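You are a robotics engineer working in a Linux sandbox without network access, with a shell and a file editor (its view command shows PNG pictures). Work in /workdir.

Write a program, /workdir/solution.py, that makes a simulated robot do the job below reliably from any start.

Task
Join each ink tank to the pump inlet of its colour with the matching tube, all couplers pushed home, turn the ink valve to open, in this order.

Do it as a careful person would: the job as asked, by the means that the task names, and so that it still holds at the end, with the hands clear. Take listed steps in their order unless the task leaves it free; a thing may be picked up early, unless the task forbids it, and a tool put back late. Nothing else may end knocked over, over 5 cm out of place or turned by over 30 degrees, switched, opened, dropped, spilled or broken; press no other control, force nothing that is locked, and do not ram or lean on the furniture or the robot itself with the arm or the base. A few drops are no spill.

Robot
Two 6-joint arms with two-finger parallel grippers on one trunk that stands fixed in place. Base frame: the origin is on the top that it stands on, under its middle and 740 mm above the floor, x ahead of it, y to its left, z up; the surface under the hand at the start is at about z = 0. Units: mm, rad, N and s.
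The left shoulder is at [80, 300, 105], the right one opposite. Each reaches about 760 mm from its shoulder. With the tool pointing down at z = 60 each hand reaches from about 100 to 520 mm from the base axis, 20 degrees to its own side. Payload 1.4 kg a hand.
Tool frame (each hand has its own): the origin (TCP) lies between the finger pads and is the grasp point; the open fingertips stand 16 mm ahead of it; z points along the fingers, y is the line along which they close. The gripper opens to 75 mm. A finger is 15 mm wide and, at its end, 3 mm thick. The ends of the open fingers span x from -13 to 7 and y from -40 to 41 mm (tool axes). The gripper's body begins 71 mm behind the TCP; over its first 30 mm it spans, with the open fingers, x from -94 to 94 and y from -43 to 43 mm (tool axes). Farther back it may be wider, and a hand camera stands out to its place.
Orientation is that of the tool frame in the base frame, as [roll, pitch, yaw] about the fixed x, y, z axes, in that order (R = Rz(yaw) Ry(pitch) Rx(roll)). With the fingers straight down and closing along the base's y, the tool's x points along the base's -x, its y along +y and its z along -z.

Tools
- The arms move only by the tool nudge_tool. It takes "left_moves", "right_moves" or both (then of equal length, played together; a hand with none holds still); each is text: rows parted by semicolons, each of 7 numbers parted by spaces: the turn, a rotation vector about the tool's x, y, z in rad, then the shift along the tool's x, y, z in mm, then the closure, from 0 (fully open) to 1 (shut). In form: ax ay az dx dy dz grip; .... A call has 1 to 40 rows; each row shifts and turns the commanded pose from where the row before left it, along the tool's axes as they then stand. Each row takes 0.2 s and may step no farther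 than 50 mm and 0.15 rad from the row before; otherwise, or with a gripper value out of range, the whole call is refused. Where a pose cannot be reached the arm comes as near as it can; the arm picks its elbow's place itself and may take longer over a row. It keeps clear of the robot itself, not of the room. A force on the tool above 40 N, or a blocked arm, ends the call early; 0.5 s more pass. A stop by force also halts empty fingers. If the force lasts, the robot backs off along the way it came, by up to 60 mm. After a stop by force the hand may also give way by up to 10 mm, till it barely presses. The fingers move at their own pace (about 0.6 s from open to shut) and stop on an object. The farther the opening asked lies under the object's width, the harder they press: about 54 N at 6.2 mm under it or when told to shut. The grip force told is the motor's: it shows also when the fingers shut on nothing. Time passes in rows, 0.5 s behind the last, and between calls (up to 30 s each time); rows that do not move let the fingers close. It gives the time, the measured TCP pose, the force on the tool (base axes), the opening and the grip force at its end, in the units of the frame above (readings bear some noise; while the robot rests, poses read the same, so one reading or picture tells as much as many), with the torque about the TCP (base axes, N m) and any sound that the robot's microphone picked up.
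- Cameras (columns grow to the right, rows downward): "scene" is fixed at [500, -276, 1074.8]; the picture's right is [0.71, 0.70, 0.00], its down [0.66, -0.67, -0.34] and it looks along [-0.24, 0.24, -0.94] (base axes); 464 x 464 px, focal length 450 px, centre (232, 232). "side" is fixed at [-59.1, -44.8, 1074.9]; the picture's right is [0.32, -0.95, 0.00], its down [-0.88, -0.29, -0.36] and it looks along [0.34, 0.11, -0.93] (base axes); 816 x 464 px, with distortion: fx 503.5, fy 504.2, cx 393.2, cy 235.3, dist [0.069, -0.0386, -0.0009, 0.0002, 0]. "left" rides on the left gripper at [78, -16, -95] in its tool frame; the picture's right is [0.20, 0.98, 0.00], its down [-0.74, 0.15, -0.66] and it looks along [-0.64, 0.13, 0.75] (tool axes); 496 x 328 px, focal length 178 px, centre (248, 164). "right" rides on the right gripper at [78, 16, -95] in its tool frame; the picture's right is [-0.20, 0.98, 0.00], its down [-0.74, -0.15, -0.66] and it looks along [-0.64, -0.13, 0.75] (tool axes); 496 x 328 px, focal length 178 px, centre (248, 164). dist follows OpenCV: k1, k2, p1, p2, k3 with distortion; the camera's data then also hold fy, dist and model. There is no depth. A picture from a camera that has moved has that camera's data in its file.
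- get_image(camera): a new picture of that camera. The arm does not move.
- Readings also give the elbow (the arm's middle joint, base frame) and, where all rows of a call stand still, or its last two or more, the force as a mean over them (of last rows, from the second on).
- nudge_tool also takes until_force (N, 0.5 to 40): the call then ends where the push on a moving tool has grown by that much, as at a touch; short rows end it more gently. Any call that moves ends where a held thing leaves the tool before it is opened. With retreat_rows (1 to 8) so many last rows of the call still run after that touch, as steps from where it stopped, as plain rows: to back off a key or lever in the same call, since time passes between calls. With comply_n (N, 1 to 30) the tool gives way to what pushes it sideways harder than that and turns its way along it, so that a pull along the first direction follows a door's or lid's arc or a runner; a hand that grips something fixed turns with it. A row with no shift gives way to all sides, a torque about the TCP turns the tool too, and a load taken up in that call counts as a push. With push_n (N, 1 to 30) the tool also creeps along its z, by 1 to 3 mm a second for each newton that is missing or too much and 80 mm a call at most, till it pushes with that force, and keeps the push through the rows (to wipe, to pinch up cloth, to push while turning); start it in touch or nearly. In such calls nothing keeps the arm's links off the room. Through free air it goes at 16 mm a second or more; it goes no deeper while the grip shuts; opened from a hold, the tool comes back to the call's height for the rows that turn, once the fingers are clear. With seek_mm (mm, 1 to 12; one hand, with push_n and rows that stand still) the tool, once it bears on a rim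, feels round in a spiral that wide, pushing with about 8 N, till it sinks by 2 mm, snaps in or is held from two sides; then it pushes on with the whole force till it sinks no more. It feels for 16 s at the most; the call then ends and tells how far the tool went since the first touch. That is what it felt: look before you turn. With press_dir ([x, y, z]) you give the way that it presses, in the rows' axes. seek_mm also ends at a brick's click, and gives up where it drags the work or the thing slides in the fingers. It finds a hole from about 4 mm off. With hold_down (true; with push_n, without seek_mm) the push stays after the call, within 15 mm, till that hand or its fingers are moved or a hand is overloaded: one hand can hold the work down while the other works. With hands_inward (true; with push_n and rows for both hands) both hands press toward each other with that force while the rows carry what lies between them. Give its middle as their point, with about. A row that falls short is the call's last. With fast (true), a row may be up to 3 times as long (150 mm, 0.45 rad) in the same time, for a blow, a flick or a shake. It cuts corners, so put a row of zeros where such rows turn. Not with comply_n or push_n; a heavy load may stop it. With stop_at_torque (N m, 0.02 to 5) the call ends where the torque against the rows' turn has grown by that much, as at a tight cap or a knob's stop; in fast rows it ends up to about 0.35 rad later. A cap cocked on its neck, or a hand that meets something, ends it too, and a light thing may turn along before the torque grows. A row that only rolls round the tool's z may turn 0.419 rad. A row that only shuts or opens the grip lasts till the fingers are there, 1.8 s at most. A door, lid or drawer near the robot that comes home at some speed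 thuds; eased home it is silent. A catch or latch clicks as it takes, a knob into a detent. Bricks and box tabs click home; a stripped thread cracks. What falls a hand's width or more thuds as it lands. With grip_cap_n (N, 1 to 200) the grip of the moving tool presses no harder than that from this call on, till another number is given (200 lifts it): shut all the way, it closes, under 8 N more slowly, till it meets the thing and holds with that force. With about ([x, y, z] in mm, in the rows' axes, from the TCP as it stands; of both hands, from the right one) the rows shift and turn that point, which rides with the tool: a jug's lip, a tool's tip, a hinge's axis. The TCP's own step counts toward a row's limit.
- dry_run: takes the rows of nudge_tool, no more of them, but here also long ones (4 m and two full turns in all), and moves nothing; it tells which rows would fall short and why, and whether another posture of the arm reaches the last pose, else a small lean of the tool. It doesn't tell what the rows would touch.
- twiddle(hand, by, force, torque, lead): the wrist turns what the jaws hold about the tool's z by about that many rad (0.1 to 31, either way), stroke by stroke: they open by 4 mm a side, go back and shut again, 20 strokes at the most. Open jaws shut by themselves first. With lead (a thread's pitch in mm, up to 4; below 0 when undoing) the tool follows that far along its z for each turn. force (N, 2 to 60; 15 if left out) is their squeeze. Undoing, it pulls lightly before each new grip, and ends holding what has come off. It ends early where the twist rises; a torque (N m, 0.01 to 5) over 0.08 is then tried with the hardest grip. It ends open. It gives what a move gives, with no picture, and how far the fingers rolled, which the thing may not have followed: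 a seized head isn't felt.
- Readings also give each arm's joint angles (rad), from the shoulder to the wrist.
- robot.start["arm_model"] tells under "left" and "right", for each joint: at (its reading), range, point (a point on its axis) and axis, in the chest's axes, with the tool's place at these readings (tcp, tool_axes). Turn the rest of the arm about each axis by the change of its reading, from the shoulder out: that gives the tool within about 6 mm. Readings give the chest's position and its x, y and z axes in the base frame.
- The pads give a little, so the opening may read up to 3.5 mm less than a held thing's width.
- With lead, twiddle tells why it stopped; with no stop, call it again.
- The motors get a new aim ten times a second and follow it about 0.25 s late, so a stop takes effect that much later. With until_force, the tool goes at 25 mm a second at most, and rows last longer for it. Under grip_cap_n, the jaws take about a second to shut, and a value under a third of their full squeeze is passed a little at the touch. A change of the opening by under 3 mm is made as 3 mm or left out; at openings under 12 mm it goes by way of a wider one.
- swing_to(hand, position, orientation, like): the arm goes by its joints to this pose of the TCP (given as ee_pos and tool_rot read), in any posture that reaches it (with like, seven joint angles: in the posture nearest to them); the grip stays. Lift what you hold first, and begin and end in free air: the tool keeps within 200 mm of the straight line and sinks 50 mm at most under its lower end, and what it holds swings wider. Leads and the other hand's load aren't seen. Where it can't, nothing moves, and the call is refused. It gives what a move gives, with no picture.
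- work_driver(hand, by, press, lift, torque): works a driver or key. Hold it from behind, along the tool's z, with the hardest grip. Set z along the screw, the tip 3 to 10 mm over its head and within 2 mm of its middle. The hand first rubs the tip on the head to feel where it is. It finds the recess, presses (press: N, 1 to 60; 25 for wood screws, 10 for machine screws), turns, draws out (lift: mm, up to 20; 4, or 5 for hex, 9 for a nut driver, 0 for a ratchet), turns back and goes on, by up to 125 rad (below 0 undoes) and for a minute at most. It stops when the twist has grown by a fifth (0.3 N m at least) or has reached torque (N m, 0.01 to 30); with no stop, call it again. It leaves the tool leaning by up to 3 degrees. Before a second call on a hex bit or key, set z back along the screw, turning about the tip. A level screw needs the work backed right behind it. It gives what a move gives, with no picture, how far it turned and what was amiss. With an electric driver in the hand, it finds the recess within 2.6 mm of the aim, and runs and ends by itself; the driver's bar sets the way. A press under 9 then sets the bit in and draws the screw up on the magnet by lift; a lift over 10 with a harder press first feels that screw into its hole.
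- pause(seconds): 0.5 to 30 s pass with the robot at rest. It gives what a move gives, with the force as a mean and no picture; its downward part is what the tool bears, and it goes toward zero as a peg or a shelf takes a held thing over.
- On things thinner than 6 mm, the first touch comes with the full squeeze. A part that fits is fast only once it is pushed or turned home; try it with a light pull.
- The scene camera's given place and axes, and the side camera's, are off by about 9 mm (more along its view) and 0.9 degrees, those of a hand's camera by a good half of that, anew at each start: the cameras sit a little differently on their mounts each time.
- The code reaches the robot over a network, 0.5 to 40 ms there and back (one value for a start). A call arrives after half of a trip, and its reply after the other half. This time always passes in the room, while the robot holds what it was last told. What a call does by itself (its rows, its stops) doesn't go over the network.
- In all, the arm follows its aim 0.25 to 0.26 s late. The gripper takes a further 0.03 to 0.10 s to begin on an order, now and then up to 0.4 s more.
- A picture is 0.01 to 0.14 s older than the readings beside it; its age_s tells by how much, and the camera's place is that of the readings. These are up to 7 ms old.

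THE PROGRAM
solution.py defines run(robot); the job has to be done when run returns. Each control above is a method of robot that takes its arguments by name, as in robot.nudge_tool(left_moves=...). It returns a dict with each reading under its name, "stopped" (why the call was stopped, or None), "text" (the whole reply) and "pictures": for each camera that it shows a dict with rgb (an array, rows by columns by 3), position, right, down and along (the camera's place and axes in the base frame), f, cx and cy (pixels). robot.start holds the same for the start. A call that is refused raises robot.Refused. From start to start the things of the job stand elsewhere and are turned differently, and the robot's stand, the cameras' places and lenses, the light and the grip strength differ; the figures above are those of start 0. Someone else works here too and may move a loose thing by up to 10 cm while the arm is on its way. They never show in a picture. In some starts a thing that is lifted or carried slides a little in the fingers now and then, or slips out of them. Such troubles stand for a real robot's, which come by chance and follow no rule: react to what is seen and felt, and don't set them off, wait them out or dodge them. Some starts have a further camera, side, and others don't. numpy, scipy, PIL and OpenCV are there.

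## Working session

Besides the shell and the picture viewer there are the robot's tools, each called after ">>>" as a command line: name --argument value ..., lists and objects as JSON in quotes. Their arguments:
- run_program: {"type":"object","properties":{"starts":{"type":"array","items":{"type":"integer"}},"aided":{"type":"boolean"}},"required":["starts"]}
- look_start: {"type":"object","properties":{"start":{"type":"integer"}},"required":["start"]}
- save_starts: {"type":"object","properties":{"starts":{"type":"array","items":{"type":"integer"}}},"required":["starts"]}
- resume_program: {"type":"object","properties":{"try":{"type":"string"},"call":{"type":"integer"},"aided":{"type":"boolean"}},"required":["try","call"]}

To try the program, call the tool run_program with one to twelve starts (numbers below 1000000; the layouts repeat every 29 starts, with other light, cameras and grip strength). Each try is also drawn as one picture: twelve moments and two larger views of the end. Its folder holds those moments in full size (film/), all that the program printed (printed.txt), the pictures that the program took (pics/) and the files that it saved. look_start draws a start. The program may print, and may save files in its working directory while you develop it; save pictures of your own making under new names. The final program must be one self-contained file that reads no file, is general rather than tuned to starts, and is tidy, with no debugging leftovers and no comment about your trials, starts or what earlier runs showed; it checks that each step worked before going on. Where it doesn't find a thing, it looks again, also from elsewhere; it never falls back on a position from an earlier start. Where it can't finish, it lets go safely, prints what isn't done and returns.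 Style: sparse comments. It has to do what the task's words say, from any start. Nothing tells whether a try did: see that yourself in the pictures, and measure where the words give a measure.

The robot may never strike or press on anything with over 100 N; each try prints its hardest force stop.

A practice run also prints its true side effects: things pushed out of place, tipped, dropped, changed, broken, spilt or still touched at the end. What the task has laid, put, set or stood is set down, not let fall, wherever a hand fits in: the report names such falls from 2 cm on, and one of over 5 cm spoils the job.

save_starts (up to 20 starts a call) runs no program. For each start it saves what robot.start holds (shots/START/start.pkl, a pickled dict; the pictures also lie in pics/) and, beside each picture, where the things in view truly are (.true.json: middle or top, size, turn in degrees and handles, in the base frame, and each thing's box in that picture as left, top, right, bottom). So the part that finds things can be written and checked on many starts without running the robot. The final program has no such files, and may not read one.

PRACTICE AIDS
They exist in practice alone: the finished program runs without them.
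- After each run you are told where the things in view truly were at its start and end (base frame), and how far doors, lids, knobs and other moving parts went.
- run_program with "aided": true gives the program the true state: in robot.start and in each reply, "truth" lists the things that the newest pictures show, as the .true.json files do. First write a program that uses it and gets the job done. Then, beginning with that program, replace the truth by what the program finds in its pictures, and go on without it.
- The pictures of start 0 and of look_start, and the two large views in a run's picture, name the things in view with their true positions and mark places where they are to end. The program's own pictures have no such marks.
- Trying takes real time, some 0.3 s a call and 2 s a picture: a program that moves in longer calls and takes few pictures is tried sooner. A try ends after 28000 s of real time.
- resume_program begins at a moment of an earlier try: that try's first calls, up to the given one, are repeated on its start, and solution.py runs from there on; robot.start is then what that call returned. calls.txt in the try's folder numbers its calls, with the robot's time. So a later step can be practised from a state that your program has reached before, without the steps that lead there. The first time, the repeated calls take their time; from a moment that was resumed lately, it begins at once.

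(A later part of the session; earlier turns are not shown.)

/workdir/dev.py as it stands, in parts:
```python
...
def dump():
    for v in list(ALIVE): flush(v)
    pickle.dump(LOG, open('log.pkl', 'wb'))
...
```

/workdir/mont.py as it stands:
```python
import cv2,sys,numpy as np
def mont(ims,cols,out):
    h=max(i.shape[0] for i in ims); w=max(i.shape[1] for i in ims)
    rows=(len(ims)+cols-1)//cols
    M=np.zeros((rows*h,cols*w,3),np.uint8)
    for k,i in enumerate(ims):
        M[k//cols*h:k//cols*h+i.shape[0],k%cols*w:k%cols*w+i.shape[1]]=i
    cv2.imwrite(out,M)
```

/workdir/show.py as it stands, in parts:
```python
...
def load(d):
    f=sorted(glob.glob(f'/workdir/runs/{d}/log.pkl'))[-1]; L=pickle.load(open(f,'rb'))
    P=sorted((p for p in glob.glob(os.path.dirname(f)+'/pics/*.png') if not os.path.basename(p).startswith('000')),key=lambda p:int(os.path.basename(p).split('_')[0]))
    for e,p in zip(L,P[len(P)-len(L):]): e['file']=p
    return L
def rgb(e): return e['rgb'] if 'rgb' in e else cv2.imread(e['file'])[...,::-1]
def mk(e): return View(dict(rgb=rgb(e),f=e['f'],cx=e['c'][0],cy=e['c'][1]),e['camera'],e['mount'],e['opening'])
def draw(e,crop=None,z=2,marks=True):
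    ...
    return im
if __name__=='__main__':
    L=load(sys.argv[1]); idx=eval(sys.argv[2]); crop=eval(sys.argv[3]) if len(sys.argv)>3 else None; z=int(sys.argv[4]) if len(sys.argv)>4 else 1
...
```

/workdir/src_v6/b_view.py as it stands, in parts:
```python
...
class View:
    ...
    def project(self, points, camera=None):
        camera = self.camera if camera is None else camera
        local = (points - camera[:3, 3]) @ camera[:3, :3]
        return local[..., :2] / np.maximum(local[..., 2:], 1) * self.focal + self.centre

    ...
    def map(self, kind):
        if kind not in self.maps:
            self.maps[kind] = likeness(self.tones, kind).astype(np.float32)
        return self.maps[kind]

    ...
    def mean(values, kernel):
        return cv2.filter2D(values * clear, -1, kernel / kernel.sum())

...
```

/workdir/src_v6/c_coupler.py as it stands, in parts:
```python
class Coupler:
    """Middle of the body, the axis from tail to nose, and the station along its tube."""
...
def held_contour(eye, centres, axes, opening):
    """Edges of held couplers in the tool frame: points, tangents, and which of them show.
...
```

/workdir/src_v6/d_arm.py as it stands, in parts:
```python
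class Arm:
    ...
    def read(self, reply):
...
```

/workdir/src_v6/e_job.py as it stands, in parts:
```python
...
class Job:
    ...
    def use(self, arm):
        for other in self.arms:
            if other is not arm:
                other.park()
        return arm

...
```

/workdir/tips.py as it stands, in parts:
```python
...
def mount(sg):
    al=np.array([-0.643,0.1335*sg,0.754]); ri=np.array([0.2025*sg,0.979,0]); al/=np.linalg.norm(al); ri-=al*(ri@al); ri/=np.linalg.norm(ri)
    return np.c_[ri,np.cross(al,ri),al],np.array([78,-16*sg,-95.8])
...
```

```bash
cd /workdir; awk -F'[][]' '$2>=115 && $2<=174' runs/030_start10/out.txt | cut -c1-140 | head -60; awk -F'[][]' '$2>=203 && $2<=232' runs/030_start4/out.txt | cut -c1-160
```

```text
[115] STEP plug right green [ -78.7 -257.1    7.6] yaw -0 pit -0.1 q 4.05 to -100.0 [0.7 0. ] green [ -79.1 -300.     7.5] yaw -42 pit 0.0 q
[117]    refit green [ -77.5 -257.4    6.8] yaw -0 pit -0.3 q 0.95
[117]   pre 45 green [ -78.8 -257.2    7.6] yaw -0 pit -0.1 q 5.00 [ 0.8 -1.2  0.7]
[119]    refit green [ -77.2 -257.6    6.8] yaw -0 pit -0.6 q 0.93
[119]   pre 20 green [ -78.8 -257.3    7.4] yaw -0 pit -0.1 q 5.93 [0.6 0.5 0.2]
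[120]   at [ 0.3 -0.5  0.6  0.3 -0.3  0. ] [0.5, -0.4, 2.5]
[121]   closed 13.2 green [-5.5  0.5 14.8] yaw -180 pit 42.2 q 5.93
[124]   held green [-5.5  0.  14.8] yaw -180 pit 42.2 q 0.00 -> green [-7.5 -0.4 19.1] yaw 180 pit 44.6 q 0.73 13.2
[128]    touch [0. 0.] [-0.   0.4] [1.4 0.1 0.7]
[129]     push 5 [ 4.2 -0.2  2.3] [-4.9  1.   1.2 -0.   0.  -0. ] 
[130]     push 11 [ 5.5 -1.6  2.9] [-12.2  -0.9   1.5   0.   -0.    0. ] 
[131]     seen [3.4 0.5 1.8]
[132]     push 16 [ 6.1 -2.2  2.3] [-16.4  -0.2   3.3   0.   -0.    0. ] 
[133]     push 20 [ 6.6 -3.   2.3] [-19.6  -0.1   5.5  -0.    0.    0. ] 
[134]     push 23 [ 6.8 -3.8  1.6] [-19.6   1.1   4.7  -0.    0.    0. ] 
[135]     push 26 [12.7 -5.  -1.6] [-20.    2.7   6.   -0.    0.2   0. ] 
[136]     push 12 [11.6 -3.3 -1.9] [-13.7  -0.3   3.6  -0.    0.   -0.1] 
[137]     push 0 [ 9.2 -0.9 -3.2] [-0.2 -1.3 -1.8  0.  -0.1  0.1] 
[140]   held green [-7.5 -0.4 19.1] yaw 180 pit 44.6 q 0.73 -> green [-7.8 -0.5 19.3] yaw 180 pit 43.7 q 0.86 13.2
[144]    touch [0. 0.] [-0.3  1.6] [1.7 0.3 0.6]
[145]     push 5 [4.3 1.  2.8] [-6.2  0.7  0.2 -0.  -0.  -0.1] 
[146]     push 11 [ 5.8 -0.4  3.6] [-11.2  -0.6  -0.1   0.   -0.1   0. ] 
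[147]     seen [3.8 1.9 2.5]
[148]     push 16 [ 6.1 -1.   3.1] [-15.    0.4   3.4   0.   -0.   -0. ] 
[149]     push 20 [ 6.6 -1.9  2.9] [-18.4   1.3   5.6  -0.    0.1   0. ] 
[150]     push 23 [ 7.2 -2.6  1.1] [-18.4   1.8   5.3  -0.    0.1   0. ] 
[151]     push 26 [12.  -5.1 -2.8] [-18.2   1.2   4.3  -0.    0.2   0.1] 
[152]     push 12 [11.1 -3.3 -2.8] [-11.4   0.   -0.1   0.   -0.   -0. ] 
[153]     push 0 [ 8.7 -0.9 -4.4] [ 1.4 -0.7 -1.5  0.   0.   0.1] 
[156]   held green [-7.8 -0.5 19.3] yaw 180 pit 43.7 q 0.86 -> green [-7.5 -0.5 18.8] yaw 180 pit 42.1 q 0.86 13.2
[160]    touch [0. 0.] [0.1 2.6] [1.8 0.5 0.4]
[161]     push 5 [ 4.4 -0.6  2.3] [-5.  -0.4 -0.7  0.  -0.1 -0. ] 
[162]     push 11 [ 5.6 -2.1  3.1] [-12.2  -0.4   0.4   0.   -0.    0. ] 
[163]     seen [ 3.4 -0.1  2.1]
[164]     push 16 [ 6.2 -3.   2.3] [-16.   -0.4   2.7   0.   -0.1   0. ] 
[165]     push 20 [ 6.7 -3.7  2.2] [-20.    0.2   5.8   0.   -0.   -0. ] 
[166]     push 23 [ 7.  -4.1  1.7] [-18.8   1.2   5.4  -0.    0.1  -0. ] 
[167]     push 26 [12.1 -4.9 -3. ] [-18.4   1.1   5.9   0.    0.2   0.1] 
[168]     push 12 [10.8 -3.3 -3.6] [-11.5   0.3  -0.4   0.   -0.    0. ] 
[169]     push 0 [ 8.4 -0.8 -4.7] [ 0.8  0.3 -2.5 -0.  -0.   0. ] 
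[174] TROUBLE the green coupler does not go in
[203]   held green [-5.5 -0.  15.4] yaw -180 pit 41.2 q 0.00 -> green [-7.2 -0.3 19.3] yaw 180 pit 43.1 q 0.78 13.4
[207]    touch [0. 0.] [ 0.3 -1.2] [ 1.  -0.4  2.2]
[208]     push 5 [4.8 0.1 5.3] [-4.7  0.9  0.  -0.  -0.1 -0.1] 
[209]     push 11 [5.9 0.1 6. ] [-12.   -0.1  -1.2  -0.   -0.1  -0. ] 
[210]     seen [ 3.9 -0.4  4.6]
[211]     push 16 [6.4 0.5 3.7] [-16.3  -0.6   2.2   0.   -0.    0. ] 
[212]     push 20 [6.9 0.5 3.6] [-18.   0.   3.   0.  -0.  -0.] 
[213]    STOP stopped in row 3 (right hand): the arm was blocked; the commanded pose is now the measured one False [ -39.  -239.1   52.2]
[216]   held green [-7.2 -0.3 19.3] yaw 180 pit 43.1 q 0.78 -> green [-7.5 -0.5 19.6] yaw 180 pit 43.1 q 0.81 13.4
[220]    touch [0. 0.] [ 0.3 -4. ] [1.1 1.2 1.5]
[221]     push 5 [5.  1.4 4.5] [-3.9 -0.5  0.4  0.  -0.   0.1] 
[222]     push 11 [6.3 2.2 5.1] [-12.3  -0.9   2.6   0.    0.1   0.1] 
[223]     seen [4.3 1.6 4.1]
[224]     push 16 [6.6 2.7 2.7] [-13.8  -0.1   3.6   0.    0.    0.1] 
[225]     push 20 [7.3 2.6 1.5] [-17.5  -0.9   4.2   0.    0.    0.1] 
[226]     push 23 [13.8  0.8  0. ] [-14.4  -1.2   2.5   0.    0.1   0. ] 
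[227]     push 12 [13.2  0.5 -0.7] [-12.8  -0.2   1.4  -0.   -0.1   0. ] 
[228]     push 0 [11.2  0.3 -2.3] [ 0.5 -0.6 -0.8  0.  -0.   0. ] 
[231]   held green [-7.5 -0.5 19.6] yaw 180 pit 43.1 q 0.81 -> green [-7.6 -0.6 19.8] yaw 180 pit 43.3 q 0.84 13.4
```

```bash
cd /workdir; cat dev.py; cat > hs.py <<'EOF'
import re,glob,sys,numpy as np
def vec(s): return np.array(list(map(float,s.split())))
rows=[]
for d in sorted(glob.glob('runs/02[6-9]_start*')+glob.glob('runs/03*_start*')):
    L=open(d+'/out.txt').read().split('\n'); cur=None; first=False
    for i,l in enumerate(L):
        if 'STEP plug' in l: first=True; sock=float(l.split(' to ')[1].split()[0]); arm=l.split()[3]; rest='REST' in l
        m=re.search(r'\[(\d+)\]   held (\w+) \[(.*?)\] yaw \S+ pit (\S+) q \S+ -> \w+ \[(.*?)\] yaw \S+ pit (\S+) q (\S+)',l)
        if m and first:
            a,pa,b,pb=vec(m[3]),np.radians(float(m[4])),vec(m[5]),np.radians(float(m[6]))
            cur=dict(d=d[5:],n=int(m[1]),col=m[2],a=a,pa=pa,b=b,pb=pb,q=float(m[7]),sock=sock,arm=arm,rest=rest)
        if ' seen ' in l and cur and first:
            s=vec(re.search(r'seen \[(.*?)\]',l)[1]); ok=False
            for k in L[i+1:i+12]:
                if 'SNAP' in k: ok=True
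                if 'touch' in k or 'held' in k or 'STEP' in k: break
            ok|='SNAP' in L[i-1]
            cur.update(seen=s,ok=ok,snap0='SNAP' in L[i-1]); rows.append(cur); first=False
import pickle; pickle.dump(rows,open('hs.pkl','wb'))
ax=lambda p:np.array([-np.cos(p),0,np.sin(p)])
for r in rows:
    r['da']=((r['b']+25*ax(r['pb']))-(r['a']+25*ax(r['pa'])))@ax(r['pa']); up=np.array([np.sin(r['pa']),0,np.cos(r['pa'])])
    r['du']=-((r['b']+25*ax(r['pb']))-(r['a']+25*ax(r['pa'])))@up
ok=[r for r in rows if r['ok'] and not r['snap0']]
print(len(rows),len(ok),sum(r['snap0'] for r in rows))
da=np.array([r['da'] for r in ok]); s=np.array([r['seen'] for r in ok]); du=np.array([r['du'] for r in ok])
print('da',da.mean(),da.std(),'seen',s.mean(0),s.std(0),'seen-da',(s[:,0]-da).mean(),(s[:,0]-da).std(),np.polyfit(da,s[:,0],1))
print('du',du.mean(),du.std(),(s[:,2]-du).std(),np.polyfit(du,s[:,2],1))
for c in ("black","cyan","magenta","yellow","white","green"):
    k=[r for r in rows if r['col']==c]; print(c,len(k),'ok',sum(r['ok'] for r in k),'da %.1f %.1f'%(np.mean([r['da'] for r in k]),np.std([r['da'] for r in k])),'du %.1f %.1f'%(np.mean([r['du'] for r in k]),np.std([r['du'] for r in k])),'q %.2f'%np.mean([r['q'] for r in k]))
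for r in rows:
    if not r['ok']: print(r['d'],r['n'],r['arm'][0],r['col'],r['sock'],'R'*r['rest'],'da %.1f du %.1f dp %.1f q %.2f'%(r['da'],r['du'],np.degrees(r['pb']-r['pa']),r['q']),r['seen'])
EOF
python3 hs.py
```

```text
import pickle, time, traceback, resource
np.set_printoptions(precision=1, suppress=True, linewidth=200)
LOG = []; CALLS = [0]
def note(*a):
    with open('out.txt', 'a') as f: print(f'[{CALLS[0]}]', *a, file=f)
def dg(d): return np.r_[d[:3], np.degrees(d[3:])]
def cs(c): return f'{c.colour} {c.centre} yaw {np.degrees(c.yaw):.0f} pit {np.degrees(np.arcsin(c.axis[2])):.1f} q {c.quality:.2f}'
def wrench(a, p):
    f = np.array(a.reply[a.name + '_wrist_force']); return np.r_[f, np.array(a.reply[a.name + '_ft_torque']) - np.cross(a.tool[:3, :3] @ p, f) / 1000]
def flush(v):
    if hasattr(v, 'entry'): v.entry.update(camera=v.camera, tracked=getattr(v, 'tracked', None), mount=v.mount, opening=v.opening, f=v.focal, c=v.centre + .5)
View.__del__ = flush
import weakref
ALIVE = weakref.WeakSet()
def keep(a, v):
    v.entry = dict(n=CALLS[0], arm=a.name, q=a.q.copy(), command=a.command.copy(), model=a.model.copy(), local=a.local.copy(), plugged=set(a.panel.plugged), marks=[])
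    LOG.append(v.entry); flush(v); ALIVE.add(v)
    if len(LOG) % 10 == 0: dump()
def planned(p, step):
    cc = lambda c: (c.colour, c.centre, c.axis)
    LOG[-1].setdefault('plans', []).append(dict(tubes=[(t.colour, t.line, [cc(e) for e in t.ends], len(t.plugged), len(t.loose)) for t in p.scene.tubes], daring=p.daring,
        step=step and (step.kind, step.arm.name, cc(step.part), cc(step.rest or step.spot), step.socket), feet=p.feet))
def mark(c): LOG[-1]['marks'].append((c.colour, c.centre, c.axis, c.quality))
def dump():
    for v in list(ALIVE): flush(v)
    pickle.dump(LOG, open('log.pkl', 'wb'))
class Cap(BaseException): pass
T0 = time.time(); CAP_REAL = 4200
class Proxy:
    def __init__(self, r): self.r = r; self.start = r.start; self.Refused = r.Refused
    def __getattr__(self, k):
        f = getattr(self.r, k)
        def g(**kw):
            CALLS[0] += 1
            if time.time() - T0 > CAP_REAL: raise Cap()
            return f(**kw)
        return g
run_real = run
def run(robot):
    t = time.time()
    try: (globals().get('experiment') or run_real)(Proxy(robot))
    except Cap: note('FAILED cap')
    except Exception: note(traceback.format_exc()); print('CRASH')
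    finally: note('END', round(time.time() - t), 'cpu', round(time.process_time()), 'MB', resource.getrusage(0).ru_maxrss // 1024); dump()
318 232 0
da 1.9859128954826408 1.3626199412702622 seen [6.00991379 0.04827586 0.30948276] [1.48330828 0.50351913 1.03644605] seen-da 4.024000897620807 2.082784451322423 [-0.07568522  6.16021806]
du -0.29586761553359403 0.9017861180549526 1.1880808155734375 [0.29260449 0.39605495]
black 46 ok 37 da 1.8 1.1 du -0.4 0.7 q 0.70
cyan 51 ok 44 da 2.0 1.0 du -0.1 1.1 q 0.82
magenta 59 ok 35 da 2.1 1.6 du 0.0 1.0 q 0.76
yellow 60 ok 42 da 1.5 1.2 du -0.0 0.7 q 0.82
white 49 ok 40 da 1.1 1.5 du -0.2 1.4 q 0.74
green 53 ok 34 da 3.2 1.0 du -0.8 1.2 q 0.78
026_start0 250 l magenta 20.0  da 2.6 du -1.2 dp -0.7 q 0.95 [ 1.8 -1.7  0.6]
026_start0 456 r black 100.0  da -1.7 du 0.7 dp -1.1 q 0.61 [ -1.3  18.5 -12.2]
026_start0 583 l black 240.0  da 2.3 du -0.2 dp 0.1 q 0.73 [1.5 7.1 1.9]
026_start1 88 r cyan 60.0  da -0.7 du 0.4 dp 1.0 q 0.85 [-0.5 -5.8  1.7]
026_start1 402 l magenta 20.0  da 1.6 du 0.0 dp -0.5 q 0.85 [-18.2   4.4 -16.2]
026_start1 711 r black 100.0  da 3.3 du -2.1 dp 1.6 q 0.70 [-16.2  -3.8 -16.5]
026_start1 943 r yellow -20.0  da 1.3 du -1.0 dp -0.1 q 0.78 [-19.3  -8.2 -12.4]
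026_start1 1028 r yellow -300.0  da 3.3 du 0.1 dp -0.7 q 0.55 [3.5 2.1 5.5]
026_start1 1250 r yellow -300.0  da 2.2 du -0.8 dp 0.4 q 0.76 [3.5 0.4 4.5]
026_start1 1560 r yellow -300.0  da 0.5 du 0.2 dp -0.9 q 0.82 [3.6 1.2 4.3]
026_start1 1853 r yellow -300.0  da 1.9 du -0.1 dp -1.3 q 0.79 [3.5 0.  5.8]
026_start1 2094 r green -240.0  da 3.8 du -1.3 dp 0.2 q 0.90 [ 3.  -0.5  2.8]
026_start1 2292 r green -240.0  da 3.6 du -1.2 dp 0.1 q 0.74 [ 2.6 -0.4  3.6]
026_start1 2651 r yellow -300.0  da 2.6 du 0.6 dp -0.8 q 0.66 [3.1 1.  4.9]
026_start1 3034 r yellow -300.0  da 1.7 du -1.5 dp 1.8 q 0.64 [2.8 2.6 5.1]
026_start1 3723 r yellow -300.0  da 2.0 du 0.5 dp -0.8 q 0.79 [ 4.  -0.7  3.1]
026_start1 4027 r yellow -300.0  da 1.6 du 0.2 dp -1.2 q 0.77 [ 4.2 -0.9  4.7]
026_start1 4500 r yellow -300.0  da 0.8 du 0.2 dp -0.6 q 0.84 [3.9 1.3 5.2]
026_start1 4861 r yellow -300.0  da 0.8 du 0.2 dp 0.6 q 0.83 [3.3 0.9 6.4]
026_start1 5191 r yellow -300.0  da -0.8 du 1.0 dp -0.5 q 0.84 [ 3.4 -0.5  3.3]
026_start12 106 l black 240.0  da 2.1 du -0.6 dp 0.3 q 0.78 [ 1.6 -0.3  2.6]
026_start3 66 l cyan 300.0  da 1.2 du -0.2 dp -0.6 q 0.79 [ 4.5 -0.5  2. ]
026_start3 310 l magenta 20.0  da 1.7 du 0.8 dp -0.6 q 0.80 [ 1.9 -2.8  0.5]
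026_start4 510 r green -240.0  da 3.6 du -1.0 dp 0.2 q 0.70 [ 3.8 -0.1  2.8]
026_start5 279 r green -240.0  da 2.4 du -0.7 dp 0.1 q 0.84 [2.4 1.1 4.3]
026_start6 36 r yellow -300.0  da 0.6 du 0.3 dp -0.8 q 0.89 [ 8.5  0.4 -0.5]
026_start6 117 l white -180.0  da 0.0 du 0.8 dp -2.6 q 0.56 [-0.7  0.2 -2. ]
026_start6 196 l cyan 60.0  da 1.2 du 0.0 dp -0.4 q 0.90 [ 0.9 -0.2  2. ]
026_start6 273 l magenta 20.0  da -0.0 du 0.3 dp -1.0 q 0.77 [-17.3 -45.8   5.7]
028_start0 302 r white -60.0  da 2.8 du -1.0 dp -0.5 q 0.85 [2.2 1.6 1.2]
028_start0 719 l magenta 180.0  da 2.2 du -0.3 dp -0.6 q 0.86 [ 3.4 -2.3  1.7]
028_start1 676 r magenta 20.0  da 0.3 du 1.8 dp -1.7 q 0.82 [ 0.7 -0.3 -1.8]
028_start1 717 r magenta 180.0  da 4.2 du 0.4 dp -0.5 q 0.71 [1.7 3.2 0.7]
028_start12 263 r yellow -300.0  da 1.5 du 0.1 dp -0.6 q 0.78 [3.2 0.3 2.3]
028_start12 544 l magenta 180.0  da 3.1 du -0.6 dp -0.2 q 0.84 [1.4 0.5 2.8]
028_start12 582 l magenta 20.0  da 3.0 du -0.7 dp 1.1 q 0.82 [ 1.7 -1.4  0.5]
028_start6 153 l white -180.0  da 0.8 du 0.1 dp -1.0 q 0.85 [ 1.1 -2.6  1.8]
028_start6 327 l green -240.0  da 0.4 du 0.8 dp -0.2 q 0.74 [ 1.2 -3.  -0.9]
028_start6 1029 l black 100.0  da 1.9 du 1.1 dp -1.9 q 0.67 [0.6 0.  2.5]
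028_start6 1081 l magenta 180.0  da 2.7 du 0.0 dp -1.2 q 0.82 [1.8 0.5 3.9]
028_start6 1332 l magenta 20.0  da 0.2 du 3.1 dp -4.1 q 0.82 [-0.5 -1.4 -2.7]
029_start1 129 r yellow -300.0 R da 6.5 du 1.6 dp -2.1 q 0.59 [-0.1 -0.4 -3.2]
029_start1 424 r green -100.0  da 2.0 du -2.5 dp 3.1 q 0.76 [3.4 1.9 0.8]
029_start3 369 l cyan 300.0  da 2.3 du 0.3 dp -3.6 q 0.78 [ 4.1 -1.2  2.3]
029_start5 553 r green -100.0 R da 4.5 du 0.4 dp -0.2 q 0.84 [1.9 2.2 1.5]
029_start5 591 r green -240.0  da 3.1 du -0.5 dp -0.7 q 0.87 [2.2 1.3 3.7]
029_start5 676 l black 240.0  da 3.4 du -1.1 dp 0.7 q 0.76 [ 2.3 -0.4  2.5]
029_start6 199 l white -180.0  da 1.1 du -0.2 dp -1.3 q 0.79 [ 1.2 -2.4  1.3]
029_start6 417 l black 240.0  da 0.5 du -0.4 dp 0.3 q 0.68 [1.5 0.  2.2]
029_start6 673 l green -240.0  da 3.1 du -0.6 dp -0.4 q 0.82 [ 2.  -2.2 -3. ]
030_start10 124 r green -100.0  da 4.3 du -2.9 dp 2.4 q 0.73 [3.4 0.5 1.8]
030_start10 378 l black 100.0  da 0.1 du -0.7 dp 1.2 q 0.54 [-0.7  1.2 -3.7]
030_start10 504 r green -100.0  da 3.9 du -3.1 dp 2.6 q 0.86 [3.1 1.3 0.2]
030_start10 617 l yellow -20.0  da 0.8 du 0.5 dp -1.5 q 0.84 [ 1.  -2.4  2. ]
030_start10 748 r yellow -300.0  da 1.5 du -0.3 dp -0.8 q 0.89 [ 3.3 -3.   2.9]
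030_start10 1093 r green -240.0  da 4.0 du -2.2 dp 2.6 q 0.73 [2.3 0.4 0.4]
030_start10 1176 r white -180.0  da 2.1 du 0.9 dp -3.2 q 0.68 [ 1.9 -0.5 -0.7]
030_start11 509 r white -180.0  da 2.3 du -1.2 dp 0.2 q 0.82 [1.9 1.3 1.9]
030_start13 224 r white -60.0  da 1.3 du 2.1 dp 0.7 q 0.35 [ 4.9  0.4 -0.5]
030_start13 511 l black 100.0  da 1.2 du 0.9 dp -0.5 q 0.60 [ 0.6  0.4 -0.4]
030_start13 693 l cyan 60.0 R da 3.0 du 6.5 dp 1.0 q 0.35 [-8.6 -2.2 -4.1]
030_start2 126 r yellow -20.0  da 1.1 du -0.9 dp 0.1 q 0.85 [1.4 1.1 7.7]
030_start2 278 l magenta 20.0  da 2.0 du 2.1 dp -0.1 q 0.74 [ 0.6 -0.1  2.7]
030_start2 619 r green -240.0  da 2.4 du -0.6 dp 0.2 q 0.81 [3.3 0.5 6.8]
030_start2 701 r green -100.0  da 2.5 du -2.4 dp 2.6 q 0.86 [ 1.4 -1.3  0. ]
030_start4 203 r green -240.0  da 3.8 du -2.6 dp 1.9 q 0.78 [ 3.9 -0.4  4.6]
030_start4 598 r magenta 180.0 R da 1.0 du 1.2 dp -2.5 q 0.61 [ 3.3 -1.9 -0.5]
030_start4 725 r magenta 180.0 R da -0.6 du 0.0 dp -0.6 q 0.51 [ 2.4 -1.4 -0.3]
030_start4 907 r magenta 180.0 R da 0.7 du -0.4 dp -0.4 q 0.30 [12.3 -2.3 -1.4]
030_start4 1084 r magenta 180.0 R da -0.2 du 2.0 dp -3.1 q 0.62 [5.1 0.9 3.9]
030_start4 1211 r magenta 180.0 R da -0.5 du 0.0 dp -1.3 q 0.54 [ 4.1 -2.4  0.9]
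030_start4 1335 r magenta 180.0 R da 1.3 du 0.6 dp -1.3 q 0.57 [ 2.1 -4.8 -3.8]
030_start4 1484 r magenta 180.0 R da 1.6 du -0.6 dp -1.0 q 0.49 [ 8.4 -5.5  3.6]
030_start4 1719 r magenta 180.0 R da 1.5 du 1.4 dp -3.0 q 0.70 [ 4.3 -1.9 -2. ]
030_start4 1811 r magenta 180.0 R da -0.2 du -0.6 dp -1.3 q 0.59 [ 5.  -0.5  2.6]
030_start4 1935 r magenta 180.0 R da -0.9 du 0.2 dp -0.7 q 0.62 [3.8 0.3 2.6]
030_start8 342 r magenta 20.0  da 4.7 du -2.2 dp -0.3 q 0.89 [ 6.2 -0.8  1.2]
030_start8 438 r green -100.0  da 2.4 du -3.0 dp 2.8 q 0.75 [ 2.4 -0.2  1.5]
030_start8 684 l cyan 60.0  da 1.3 du 0.4 dp -1.1 q 0.76 [ 0.7  1.  -2.7]
030_start9 167 r white -180.0  da 1.8 du -1.4 dp -0.3 q 0.82 [ 1.4 -2.3  2. ]
030_start9 206 r white -60.0  da -3.4 du -3.3 dp 0.3 q 0.54 [-1.9 -0.4 -4.3]
030_start9 392 l cyan 60.0  da 1.7 du -0.6 dp 0.0 q 0.79 [2.  0.2 1.3]
030_start9 518 l magenta 180.0 R da 5.3 du 2.0 dp -2.2 q 0.59 [-3.3  0.2 -1.9]
030_start9 715 r green -100.0  da 2.5 du -0.9 dp 0.8 q 0.92 [1.  0.3 1.4]
030_start9 762 r green -240.0 R da 3.5 du 2.8 dp -2.4 q 0.51 [ 0.3  1.7 -0.2]
030_start9 834 r green -240.0  da 2.4 du -0.7 dp 0.2 q 0.86 [ 2.  -0.1  1.4]
```

```bash
cd /workdir; ls runs/030_start10 runs/030_start10/film | head -40; python3 - <<'EOF'
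import cv2,numpy as np
a=cv2.imread('/workdir/runs/030_start10/film.png'); b=cv2.imread('/workdir/runs/030_start13/film.png'); print(a.shape)
h=a.shape[0]
cv2.imwrite('/workdir/v/a.png',np.vstack([a[int(h*.55):],b[int(h*.55):]]))
EOF
```

```text
runs/030_start10:
calls.txt
film
film.png
log.pkl
out.txt
pics
printed.txt
solution.py

runs/030_start10/film:
00_0s.png
01_51s.png
02_109s.png
03_176s.png
04_274s.png
05_429s.png
06_593s.png
07_773s.png
08_956s.png
09_1181s.png
10_1457s.png
11_1708s.png
(1000, 1280, 3)
```

View /workdir/v/a.png

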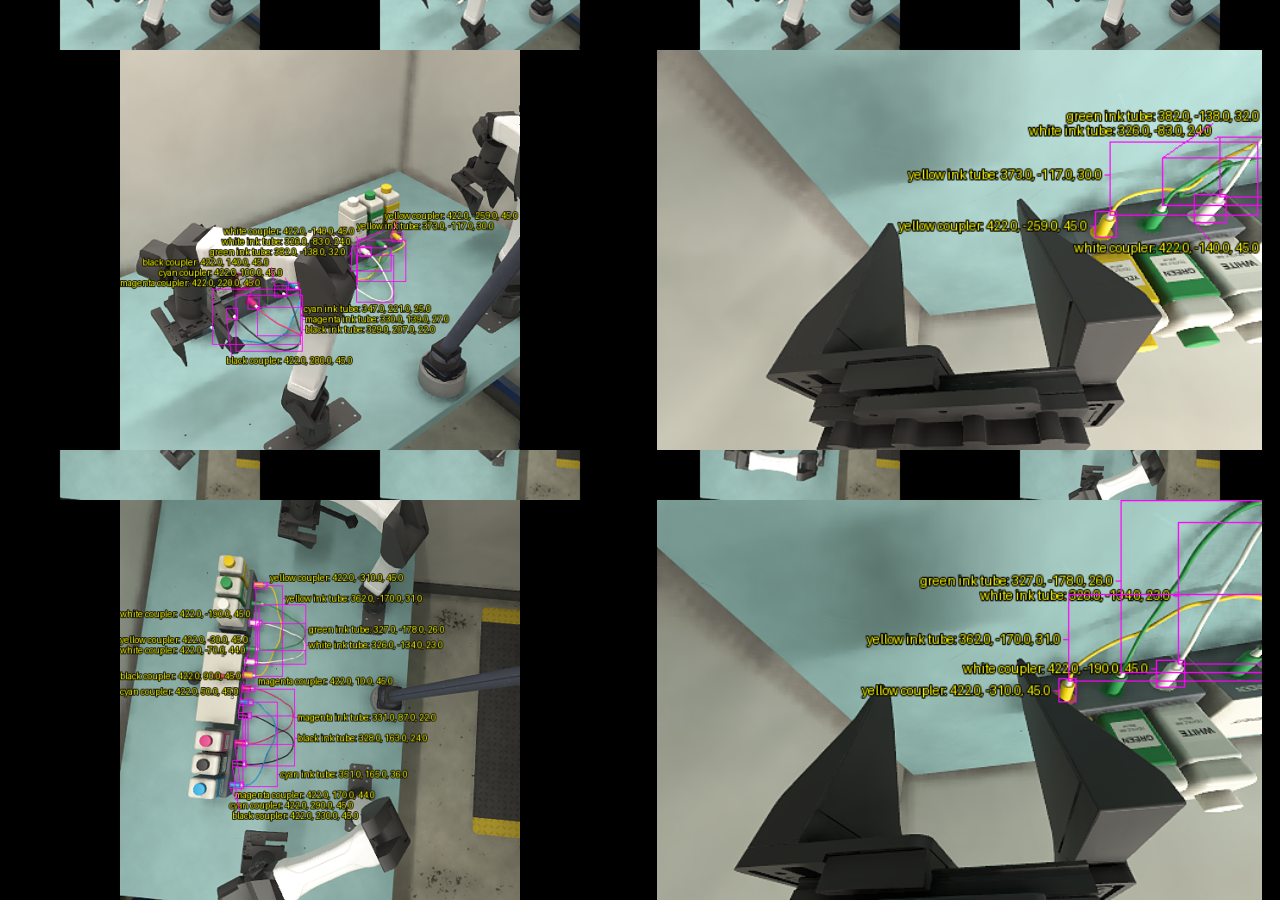

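```bash
cd /workdir; grep -n " seat " runs/030_start10/out.txt | head -3; python3 - <<'EOF'
import sys; sys.argv=['x']
exec(open('/workdir/show.py').read().split("if __name__")[0])
L=load('030_start10'); E=[e for e in L if e['n']>1200 and e['arm']=='right'][:6]
mont([draw(e,None,1,False) for e in E],3,'/workdir/v/a.png')
EOF
```

```text
559:[1271]   seat 0 cyan -1.75 0
560:[1271]   seat 1 black -1.5 0
561:[1271]   seat 2 magenta -1.5 0
```

View /workdir/v/a.png

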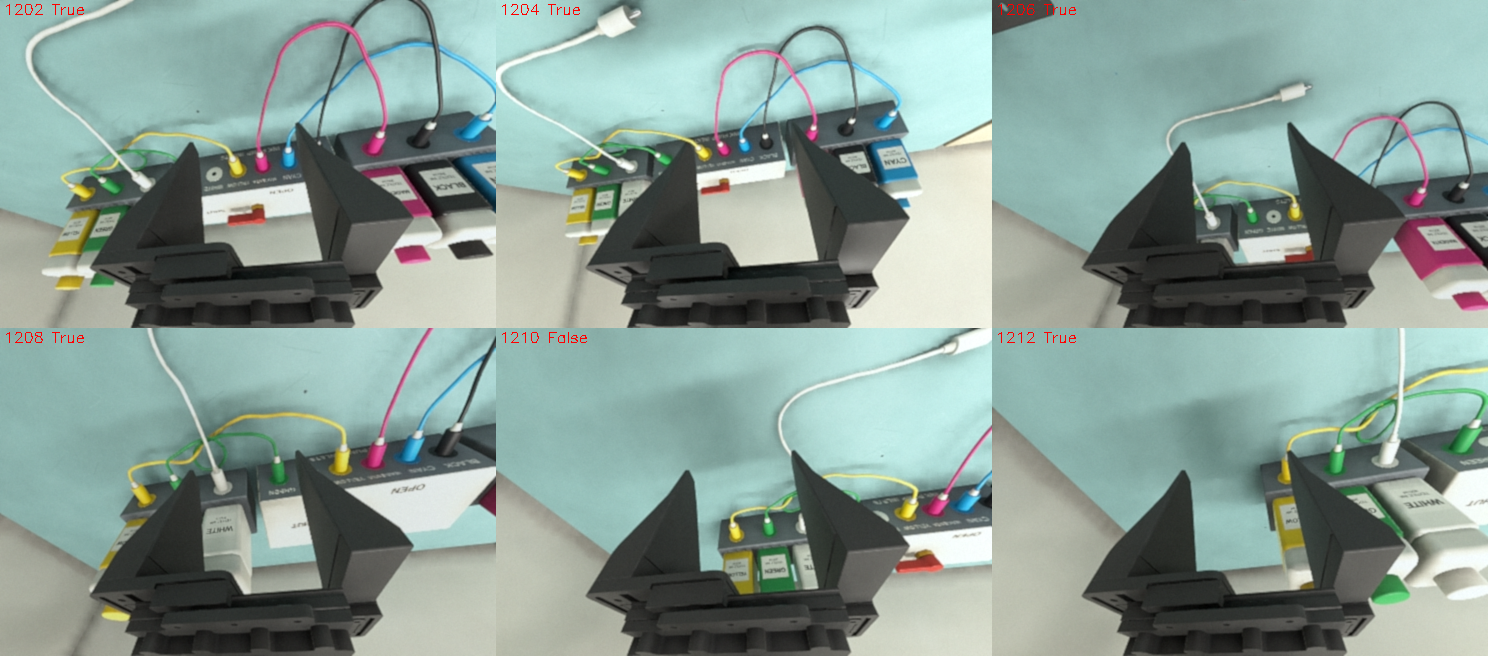

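```bash
cd /workdir; cat > hd.py <<'EOF'
import sys,re
exec(open('/workdir/show.py').read().split("if __name__")[0])
def vec(s): return np.array(list(map(float,s.split())))
out=[]
for d in sorted(glob.glob('runs/02[89]_start*')+glob.glob('runs/03*_start*')):
    name=d[5:]; L={e['n']:e for e in load(name)}; k=0
    lines=open(d+'/out.txt').read().split('\n')
    for i,l in enumerate(lines):
        if 'STEP' in l: k=0; rest='REST' in l
        m=re.search(r'\[(\d+)\]   held (\w+) \[(.*?)\] yaw \S+ pit (\S+) q \S+ -> \w+ \[(.*?)\] yaw \S+ pit (\S+) q (\S+)',l)
        if m and int(m[1]) in L:
            e=L[int(m[1])]; p=np.radians(float(m[4])); seen=None; ok=False
            for j in lines[i+1:i+14]:
                if 'STEP' in j or (' touch ' in j and seen is not None): break
                if ' seen ' in j and seen is None: seen=vec(re.search(r'seen \[(.*?)\]',j)[1])
                ok|='SNAP' in j
            p2=np.radians(float(m[6]))
            out.append(dict(d=name,e={a:b for a,b in e.items()},col=m[2],prior=(vec(m[3]),np.array([-np.cos(p),0,np.sin(p)])),old=(vec(m[5]),np.array([-np.cos(p2),0,np.sin(p2)])),q=float(m[7]),k=k,rest=rest,seen=seen,ok=ok)); k+=1
pickle.dump(out,open('hd.pkl','wb')); print(len(out))
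EOF
python3 hd.py; cat > hv.py <<'EOF'
import sys
exec(open('/workdir/show.py').read().split("if __name__")[0])
H=pickle.load(open('hd.pkl','rb'))
def tile(h,c=None,z=3,txt=''):
    e=h['e']; v=mk(e); im=cv2.resize(rgb(e)[...,::-1],None,fx=z,fy=z,interpolation=cv2.INTER_CUBIC)
    im=(255*(im/255.)**0.7).astype(np.uint8)
    if c is not None:
        p,t,s=held_contour(v.mount[:3,3],c.centre[None],c.axis[None],v.opening)
        for u in v.project(p[0][s[0]],v.mount): cv2.circle(im,tuple(int(round(x)) for x in (u+.5)*z-.5),1,(0,0,255) if h['col'] in('green','cyan') else (0,255,0),-1)
    x,y=v.project(np.array([-5,0,15.]),v.mount).astype(int)
    im=im[(y-36)*z:(y+36)*z,(x-25)*z:(x+25)*z].copy()
    cv2.putText(im,f"{h['d'][1:3]}.{h['d'][9:]} {e['n']}",(2,12),0,.45,(0,0,255),1); cv2.putText(im,txt,(2,im.shape[0]-5),0,.45,(0,255,255),1)
    return im
if __name__=='__main__':
    S=[h for h in H if eval(sys.argv[1])][:50]; print(len(S))
    mont([tile(h,Coupler(h['col'],*h['old']),3,f"q{h['q']} k{h['k']} {'ok'*h['ok']}") for h in S],10,'/workdir/v/a.png')
EOF
python3 hv.py "h['q']<0.62 and h['d']!='030_start4'"
```

```text
275
29
```

View /workdir/v/a.png

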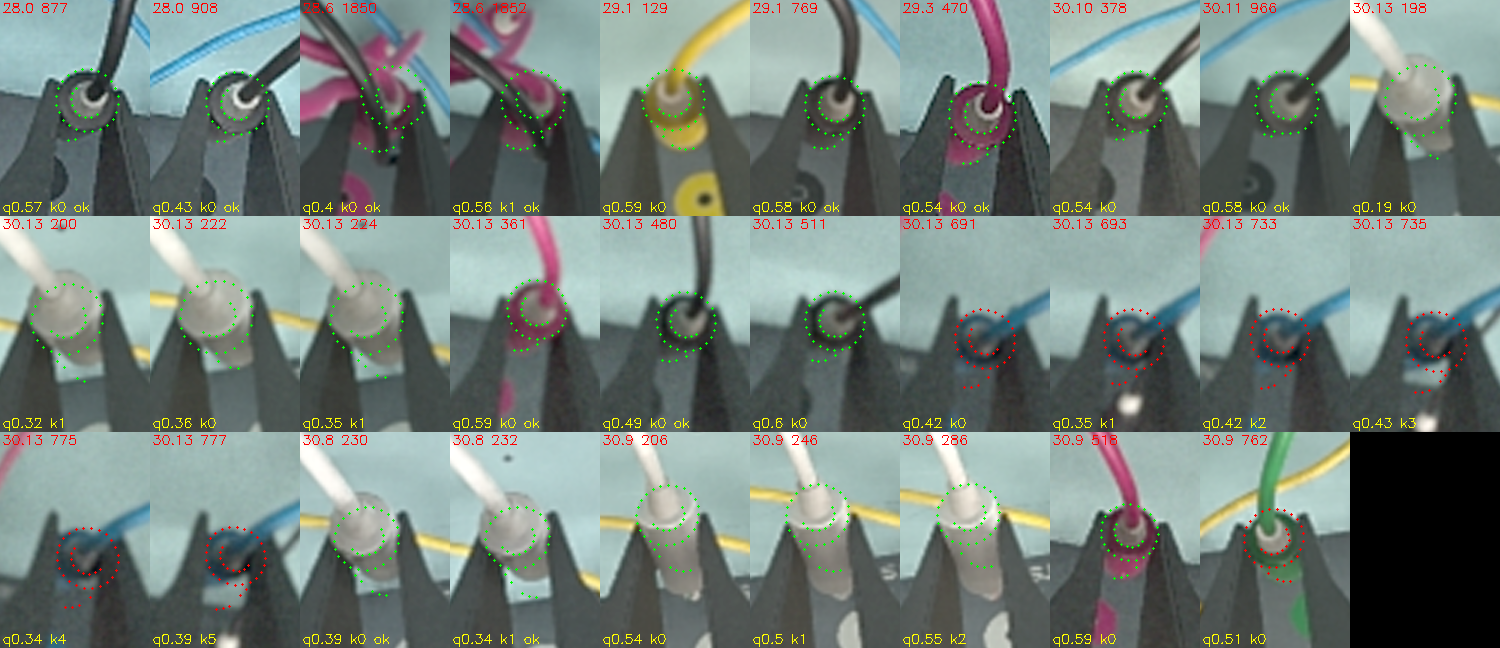

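```bash
cd /workdir; awk -F'[][]' '$2>=189 && $2<=255' runs/030_start13/out.txt | grep -v "push\|option" | cut -c1-150; awk -F'[][]' '$2>=219 && $2<=245' runs/030_start8/out.txt | grep -v "option" | cut -c1-150; python3 show.py 030_start13 "[191,193,198,215,217,222,228,233]" "(190,70,315,210)" 3
```

```text
[189] STEP plug right white [-128.1   22.8    8.2] yaw 71 pit 0.5 q 2.84 to -60.0 [0.6 0. ] white [ -75.  -180.     7.5] yaw -39 pit 0.0 q 0.00 None t
[191]    refit white [-125.9   25.4    5. ] yaw 71 pit -0.4 q 0.76
[191]   pre 45 white [-127.7   22.3    7.5] yaw 71 pit 0.7 q 3.61 [0.6 0.5 2.7]
[193]    refit white [-124.6   28.4    6.1] yaw 69 pit -5.4 q 0.77
[193]   pre 20 white [-127.7   22.6    9. ] yaw 71 pit 0.6 q 4.38 [1.  0.9 1.8]
[194]   at [-0.2 -0.3  0.   0.1  0.1  0. ] [-0.2, -0.5, 1.1]
[195]   closed 13.2 white [-3.4 -0.4 12.4] yaw 180 pit 35.6 q 4.38
[198]   held white [-3.4 -0.  12.4] yaw 180 pit 35.6 q 0.00 -> white [-5.6  1.  13.4] yaw 180 pit 37.8 q 0.19 13.2
[200]   held white [-3.4 -0.  12.4] yaw 180 pit 35.6 q 0.00 -> white [-5.6  0.5 11.6] yaw -180 pit 35.3 q 0.32 13.2
[204] TROUBLE the white coupler does not sit well in the fingers
[213] STEP plug right white [-128.8   24.8    7.6] yaw 70 pit -0.2 q 2.13 to -60.0 [0.6 0. ] white [ -75.  -180.     7.5] yaw -39 pit 0.0 q 0.00 None 
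[215]    refit white [-126.4   28.3    4.8] yaw 70 pit -0.4 q 0.76
[215]   pre 45 white [-128.4   24.6    7.6] yaw 70 pit -0.1 q 2.89 [0.3 0.9 0.1]
[217]    refit white [-125.5   30.7    5.7] yaw 68 pit -4.0 q 0.71
[217]   pre 20 white [-128.7   24.9    8.6] yaw 70 pit -0.2 q 3.60 [ 0.1  1.4 -1. ]
[218]   at [-0.2 -0.   0.5 -0.2 -0.3  0. ] [0.1, -1.4, 1.0]
[219]   closed 13.5 white [-2.2 -0.7 12.5] yaw -180 pit 36.4 q 3.60
[222]   held white [-2.2 -0.  12.5] yaw -180 pit 36.4 q 0.00 -> white [-3.8  0.5 12.5] yaw 180 pit 42.0 q 0.36 13.5
[224]   held white [-2.2 -0.  12.5] yaw -180 pit 36.4 q 0.00 -> white [-4.7  0.6 11.3] yaw -180 pit 37.1 q 0.35 13.5
[228]    touch [0. 0.] [ 0.  -1.9] [-0.4  0.4  0.5]
[231]     seen [ 4.9  0.4 -0.5]
[246]   at [ 0.2  0.8  0.7  0.1 -0.1 -0.2] [-0.3, -0.5, 0.9]
[255] TROUBLE the white coupler slid off its socket
[221] STEP plug right white [-111.    23.5    7.8] yaw 51 pit -0.2 q 2.55 to -60.0 [0.6 0. ] white [ -75.  -180.     7.5] yaw -39 pit 0.0 q 0.00 None 
[223]    refit white [-110.4   23.9    4.5] yaw 52 pit -1.1 q 0.76
[223]   pre 45 white [-112.1   22.2    6.3] yaw 52 pit -0.1 q 3.31 [ 1.2  1.1 -0.7]
[225]    refit white [-108.2   26.4    5.1] yaw 51 pit -4.5 q 0.68
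[225]   pre 20 white [-111.8   22.9    7.4] yaw 52 pit -0.2 q 3.99 [ 0.7  1.  -0.6]
[226]   at [-0.1  0.2 -0.   0.2 -0.1 -0.2] [1.5, -0.2, 1.5]
[227]   closed 13.2 white [-2.9 -0.4 12.1] yaw 180 pit 36.4 q 3.99
[230]   held white [-2.9 -0.  12.1] yaw 180 pit 36.4 q 0.00 -> white [-5.1  0.  10.2] yaw 180 pit 36.6 q 0.39 13.2
[232]   held white [-2.9 -0.  12.1] yaw 180 pit 36.4 q 0.00 -> white [-5.4  0.2 10.1] yaw -180 pit 34.6 q 0.34 13.2
[236]    touch [0. 0.] [ 0.8 -0.5] [ 0.8 -0.4 -0.6]
[237]     push 5 [ 6.1 -0.9  3. ] [-3.6 -0.5 -0.1  0.   0.   0. ] 
[238]     push 11 [11.3 -1.5  3.9] [-10.7   0.1  -0.7  -0.    0.   -0. ] 
[239]     seen [ 9.3 -0.1  2.9]
[240]     push 16 [13.4 -2.3  3.2] [-16.5  -0.1   5.4   0.    0.1  -0. ] 
[241]     push 20 [17.8 -2.6  3.6] [-18.9  -0.4   6.5   0.1   0.2   0. ] SNAP
[242]     push 12 [17.3 -2.   3.5] [-12.8  -0.7   1.3   0.    0.   -0. ] SNAP
[243]     push 0 [14.8 -0.3  2.1] [-1.1  0.1 -2.5  0.  -0.1 -0. ] SNAP
```

View /workdir/v/a.png

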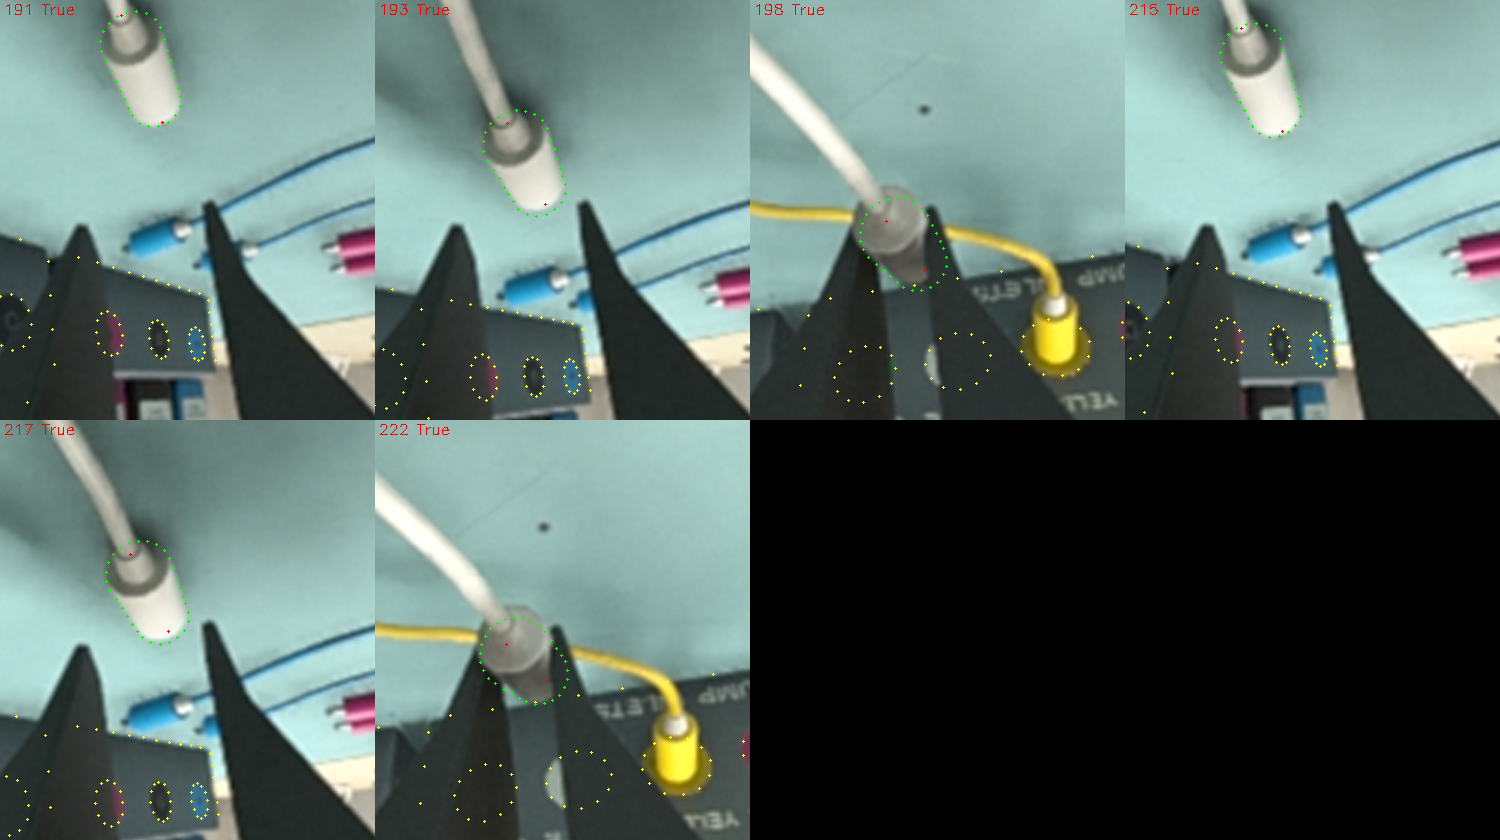

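```bash
cd /workdir; cat > ts.py <<'EOF'
import re,glob,numpy as np
import matplotlib; matplotlib.use('Agg'); import matplotlib.pyplot as plt
def vec(s): return np.array(list(map(float,s.split())))
R=[]
for d in sorted(glob.glob('runs/02[89]_start*')+glob.glob('runs/03*_start*')):
    if d.endswith('030_start4'): continue
    L=open(d+'/out.txt').read().split('\n'); k=0
    for i,l in enumerate(L):
        if ' held ' in l: k=0
        if ' touch ' in l and 'TROUBLE' not in l:
            B=[]
            for j in L[i+1:i+16]:
                if ' push ' in j or ' seen ' in j: B.append(j)
                else: break
            if len(B)<3: continue
            p=[vec(re.search(r'\[[^\]]*\].*?\[(.*?)\]',b)[1]) for b in B]
            t=vec(re.findall(r'\[(.*?)\]',l)[-1])
            R.append(dict(d=d,k=k,t=t,p5=p[0],p11=p[1],seen=p[2],driven=len(B)>4,ok=any('SNAP' in b for b in B),n=len(B),l=l[:7],p=p)); k+=1
f,a=plt.subplots(2,3,figsize=(16,10))
for r in R:
    c='g' if r['ok'] else 'r' if r['driven'] else 'k'; m='o' if r['k']==0 else 'x'
    a[0,0].plot(r['seen'][0],np.hypot(*r['seen'][1:]),c+m,ms=4); a[0,1].plot(*r['seen'][1:],c+m,ms=4); a[0,2].plot(r['seen'][0],r['p11'][0]-r['p5'][0],c+m,ms=4)
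    a[1,0].plot(*r['t'][1:],c+m,ms=4); a[1,1].plot(r['seen'][0],r['p5'][0]-r['t'][0],c+m,ms=4); a[1,2].plot(*(r['p5']-r['t'])[1:],c+m,ms=4)
for x,t in zip(a.flat,('depth vs radius','seen yz','depth vs p11-p5','touch yz','depth vs p5-t','p5-t yz')): x.set_title(t); x.grid()
a[0,0].set_xlim(-4,12);a[0,2].set_xlim(-4,12);a[1,1].set_xlim(-4,12)
plt.tight_layout(); plt.savefig('v/a.png',dpi=90)
print(len(R),sum(r['ok'] for r in R),sum(r['driven'] and not r['ok'] for r in R))
EOF
python3 ts.py
```

```text
Traceback (most recent call last):
  File "/workdir/ts.py", line 2, in <module>
    import matplotlib; matplotlib.use('Agg'); import matplotlib.pyplot as plt
    ^^^^^^^^^^^^^^^^^
ModuleNotFoundError: No module named 'matplotlib'
```

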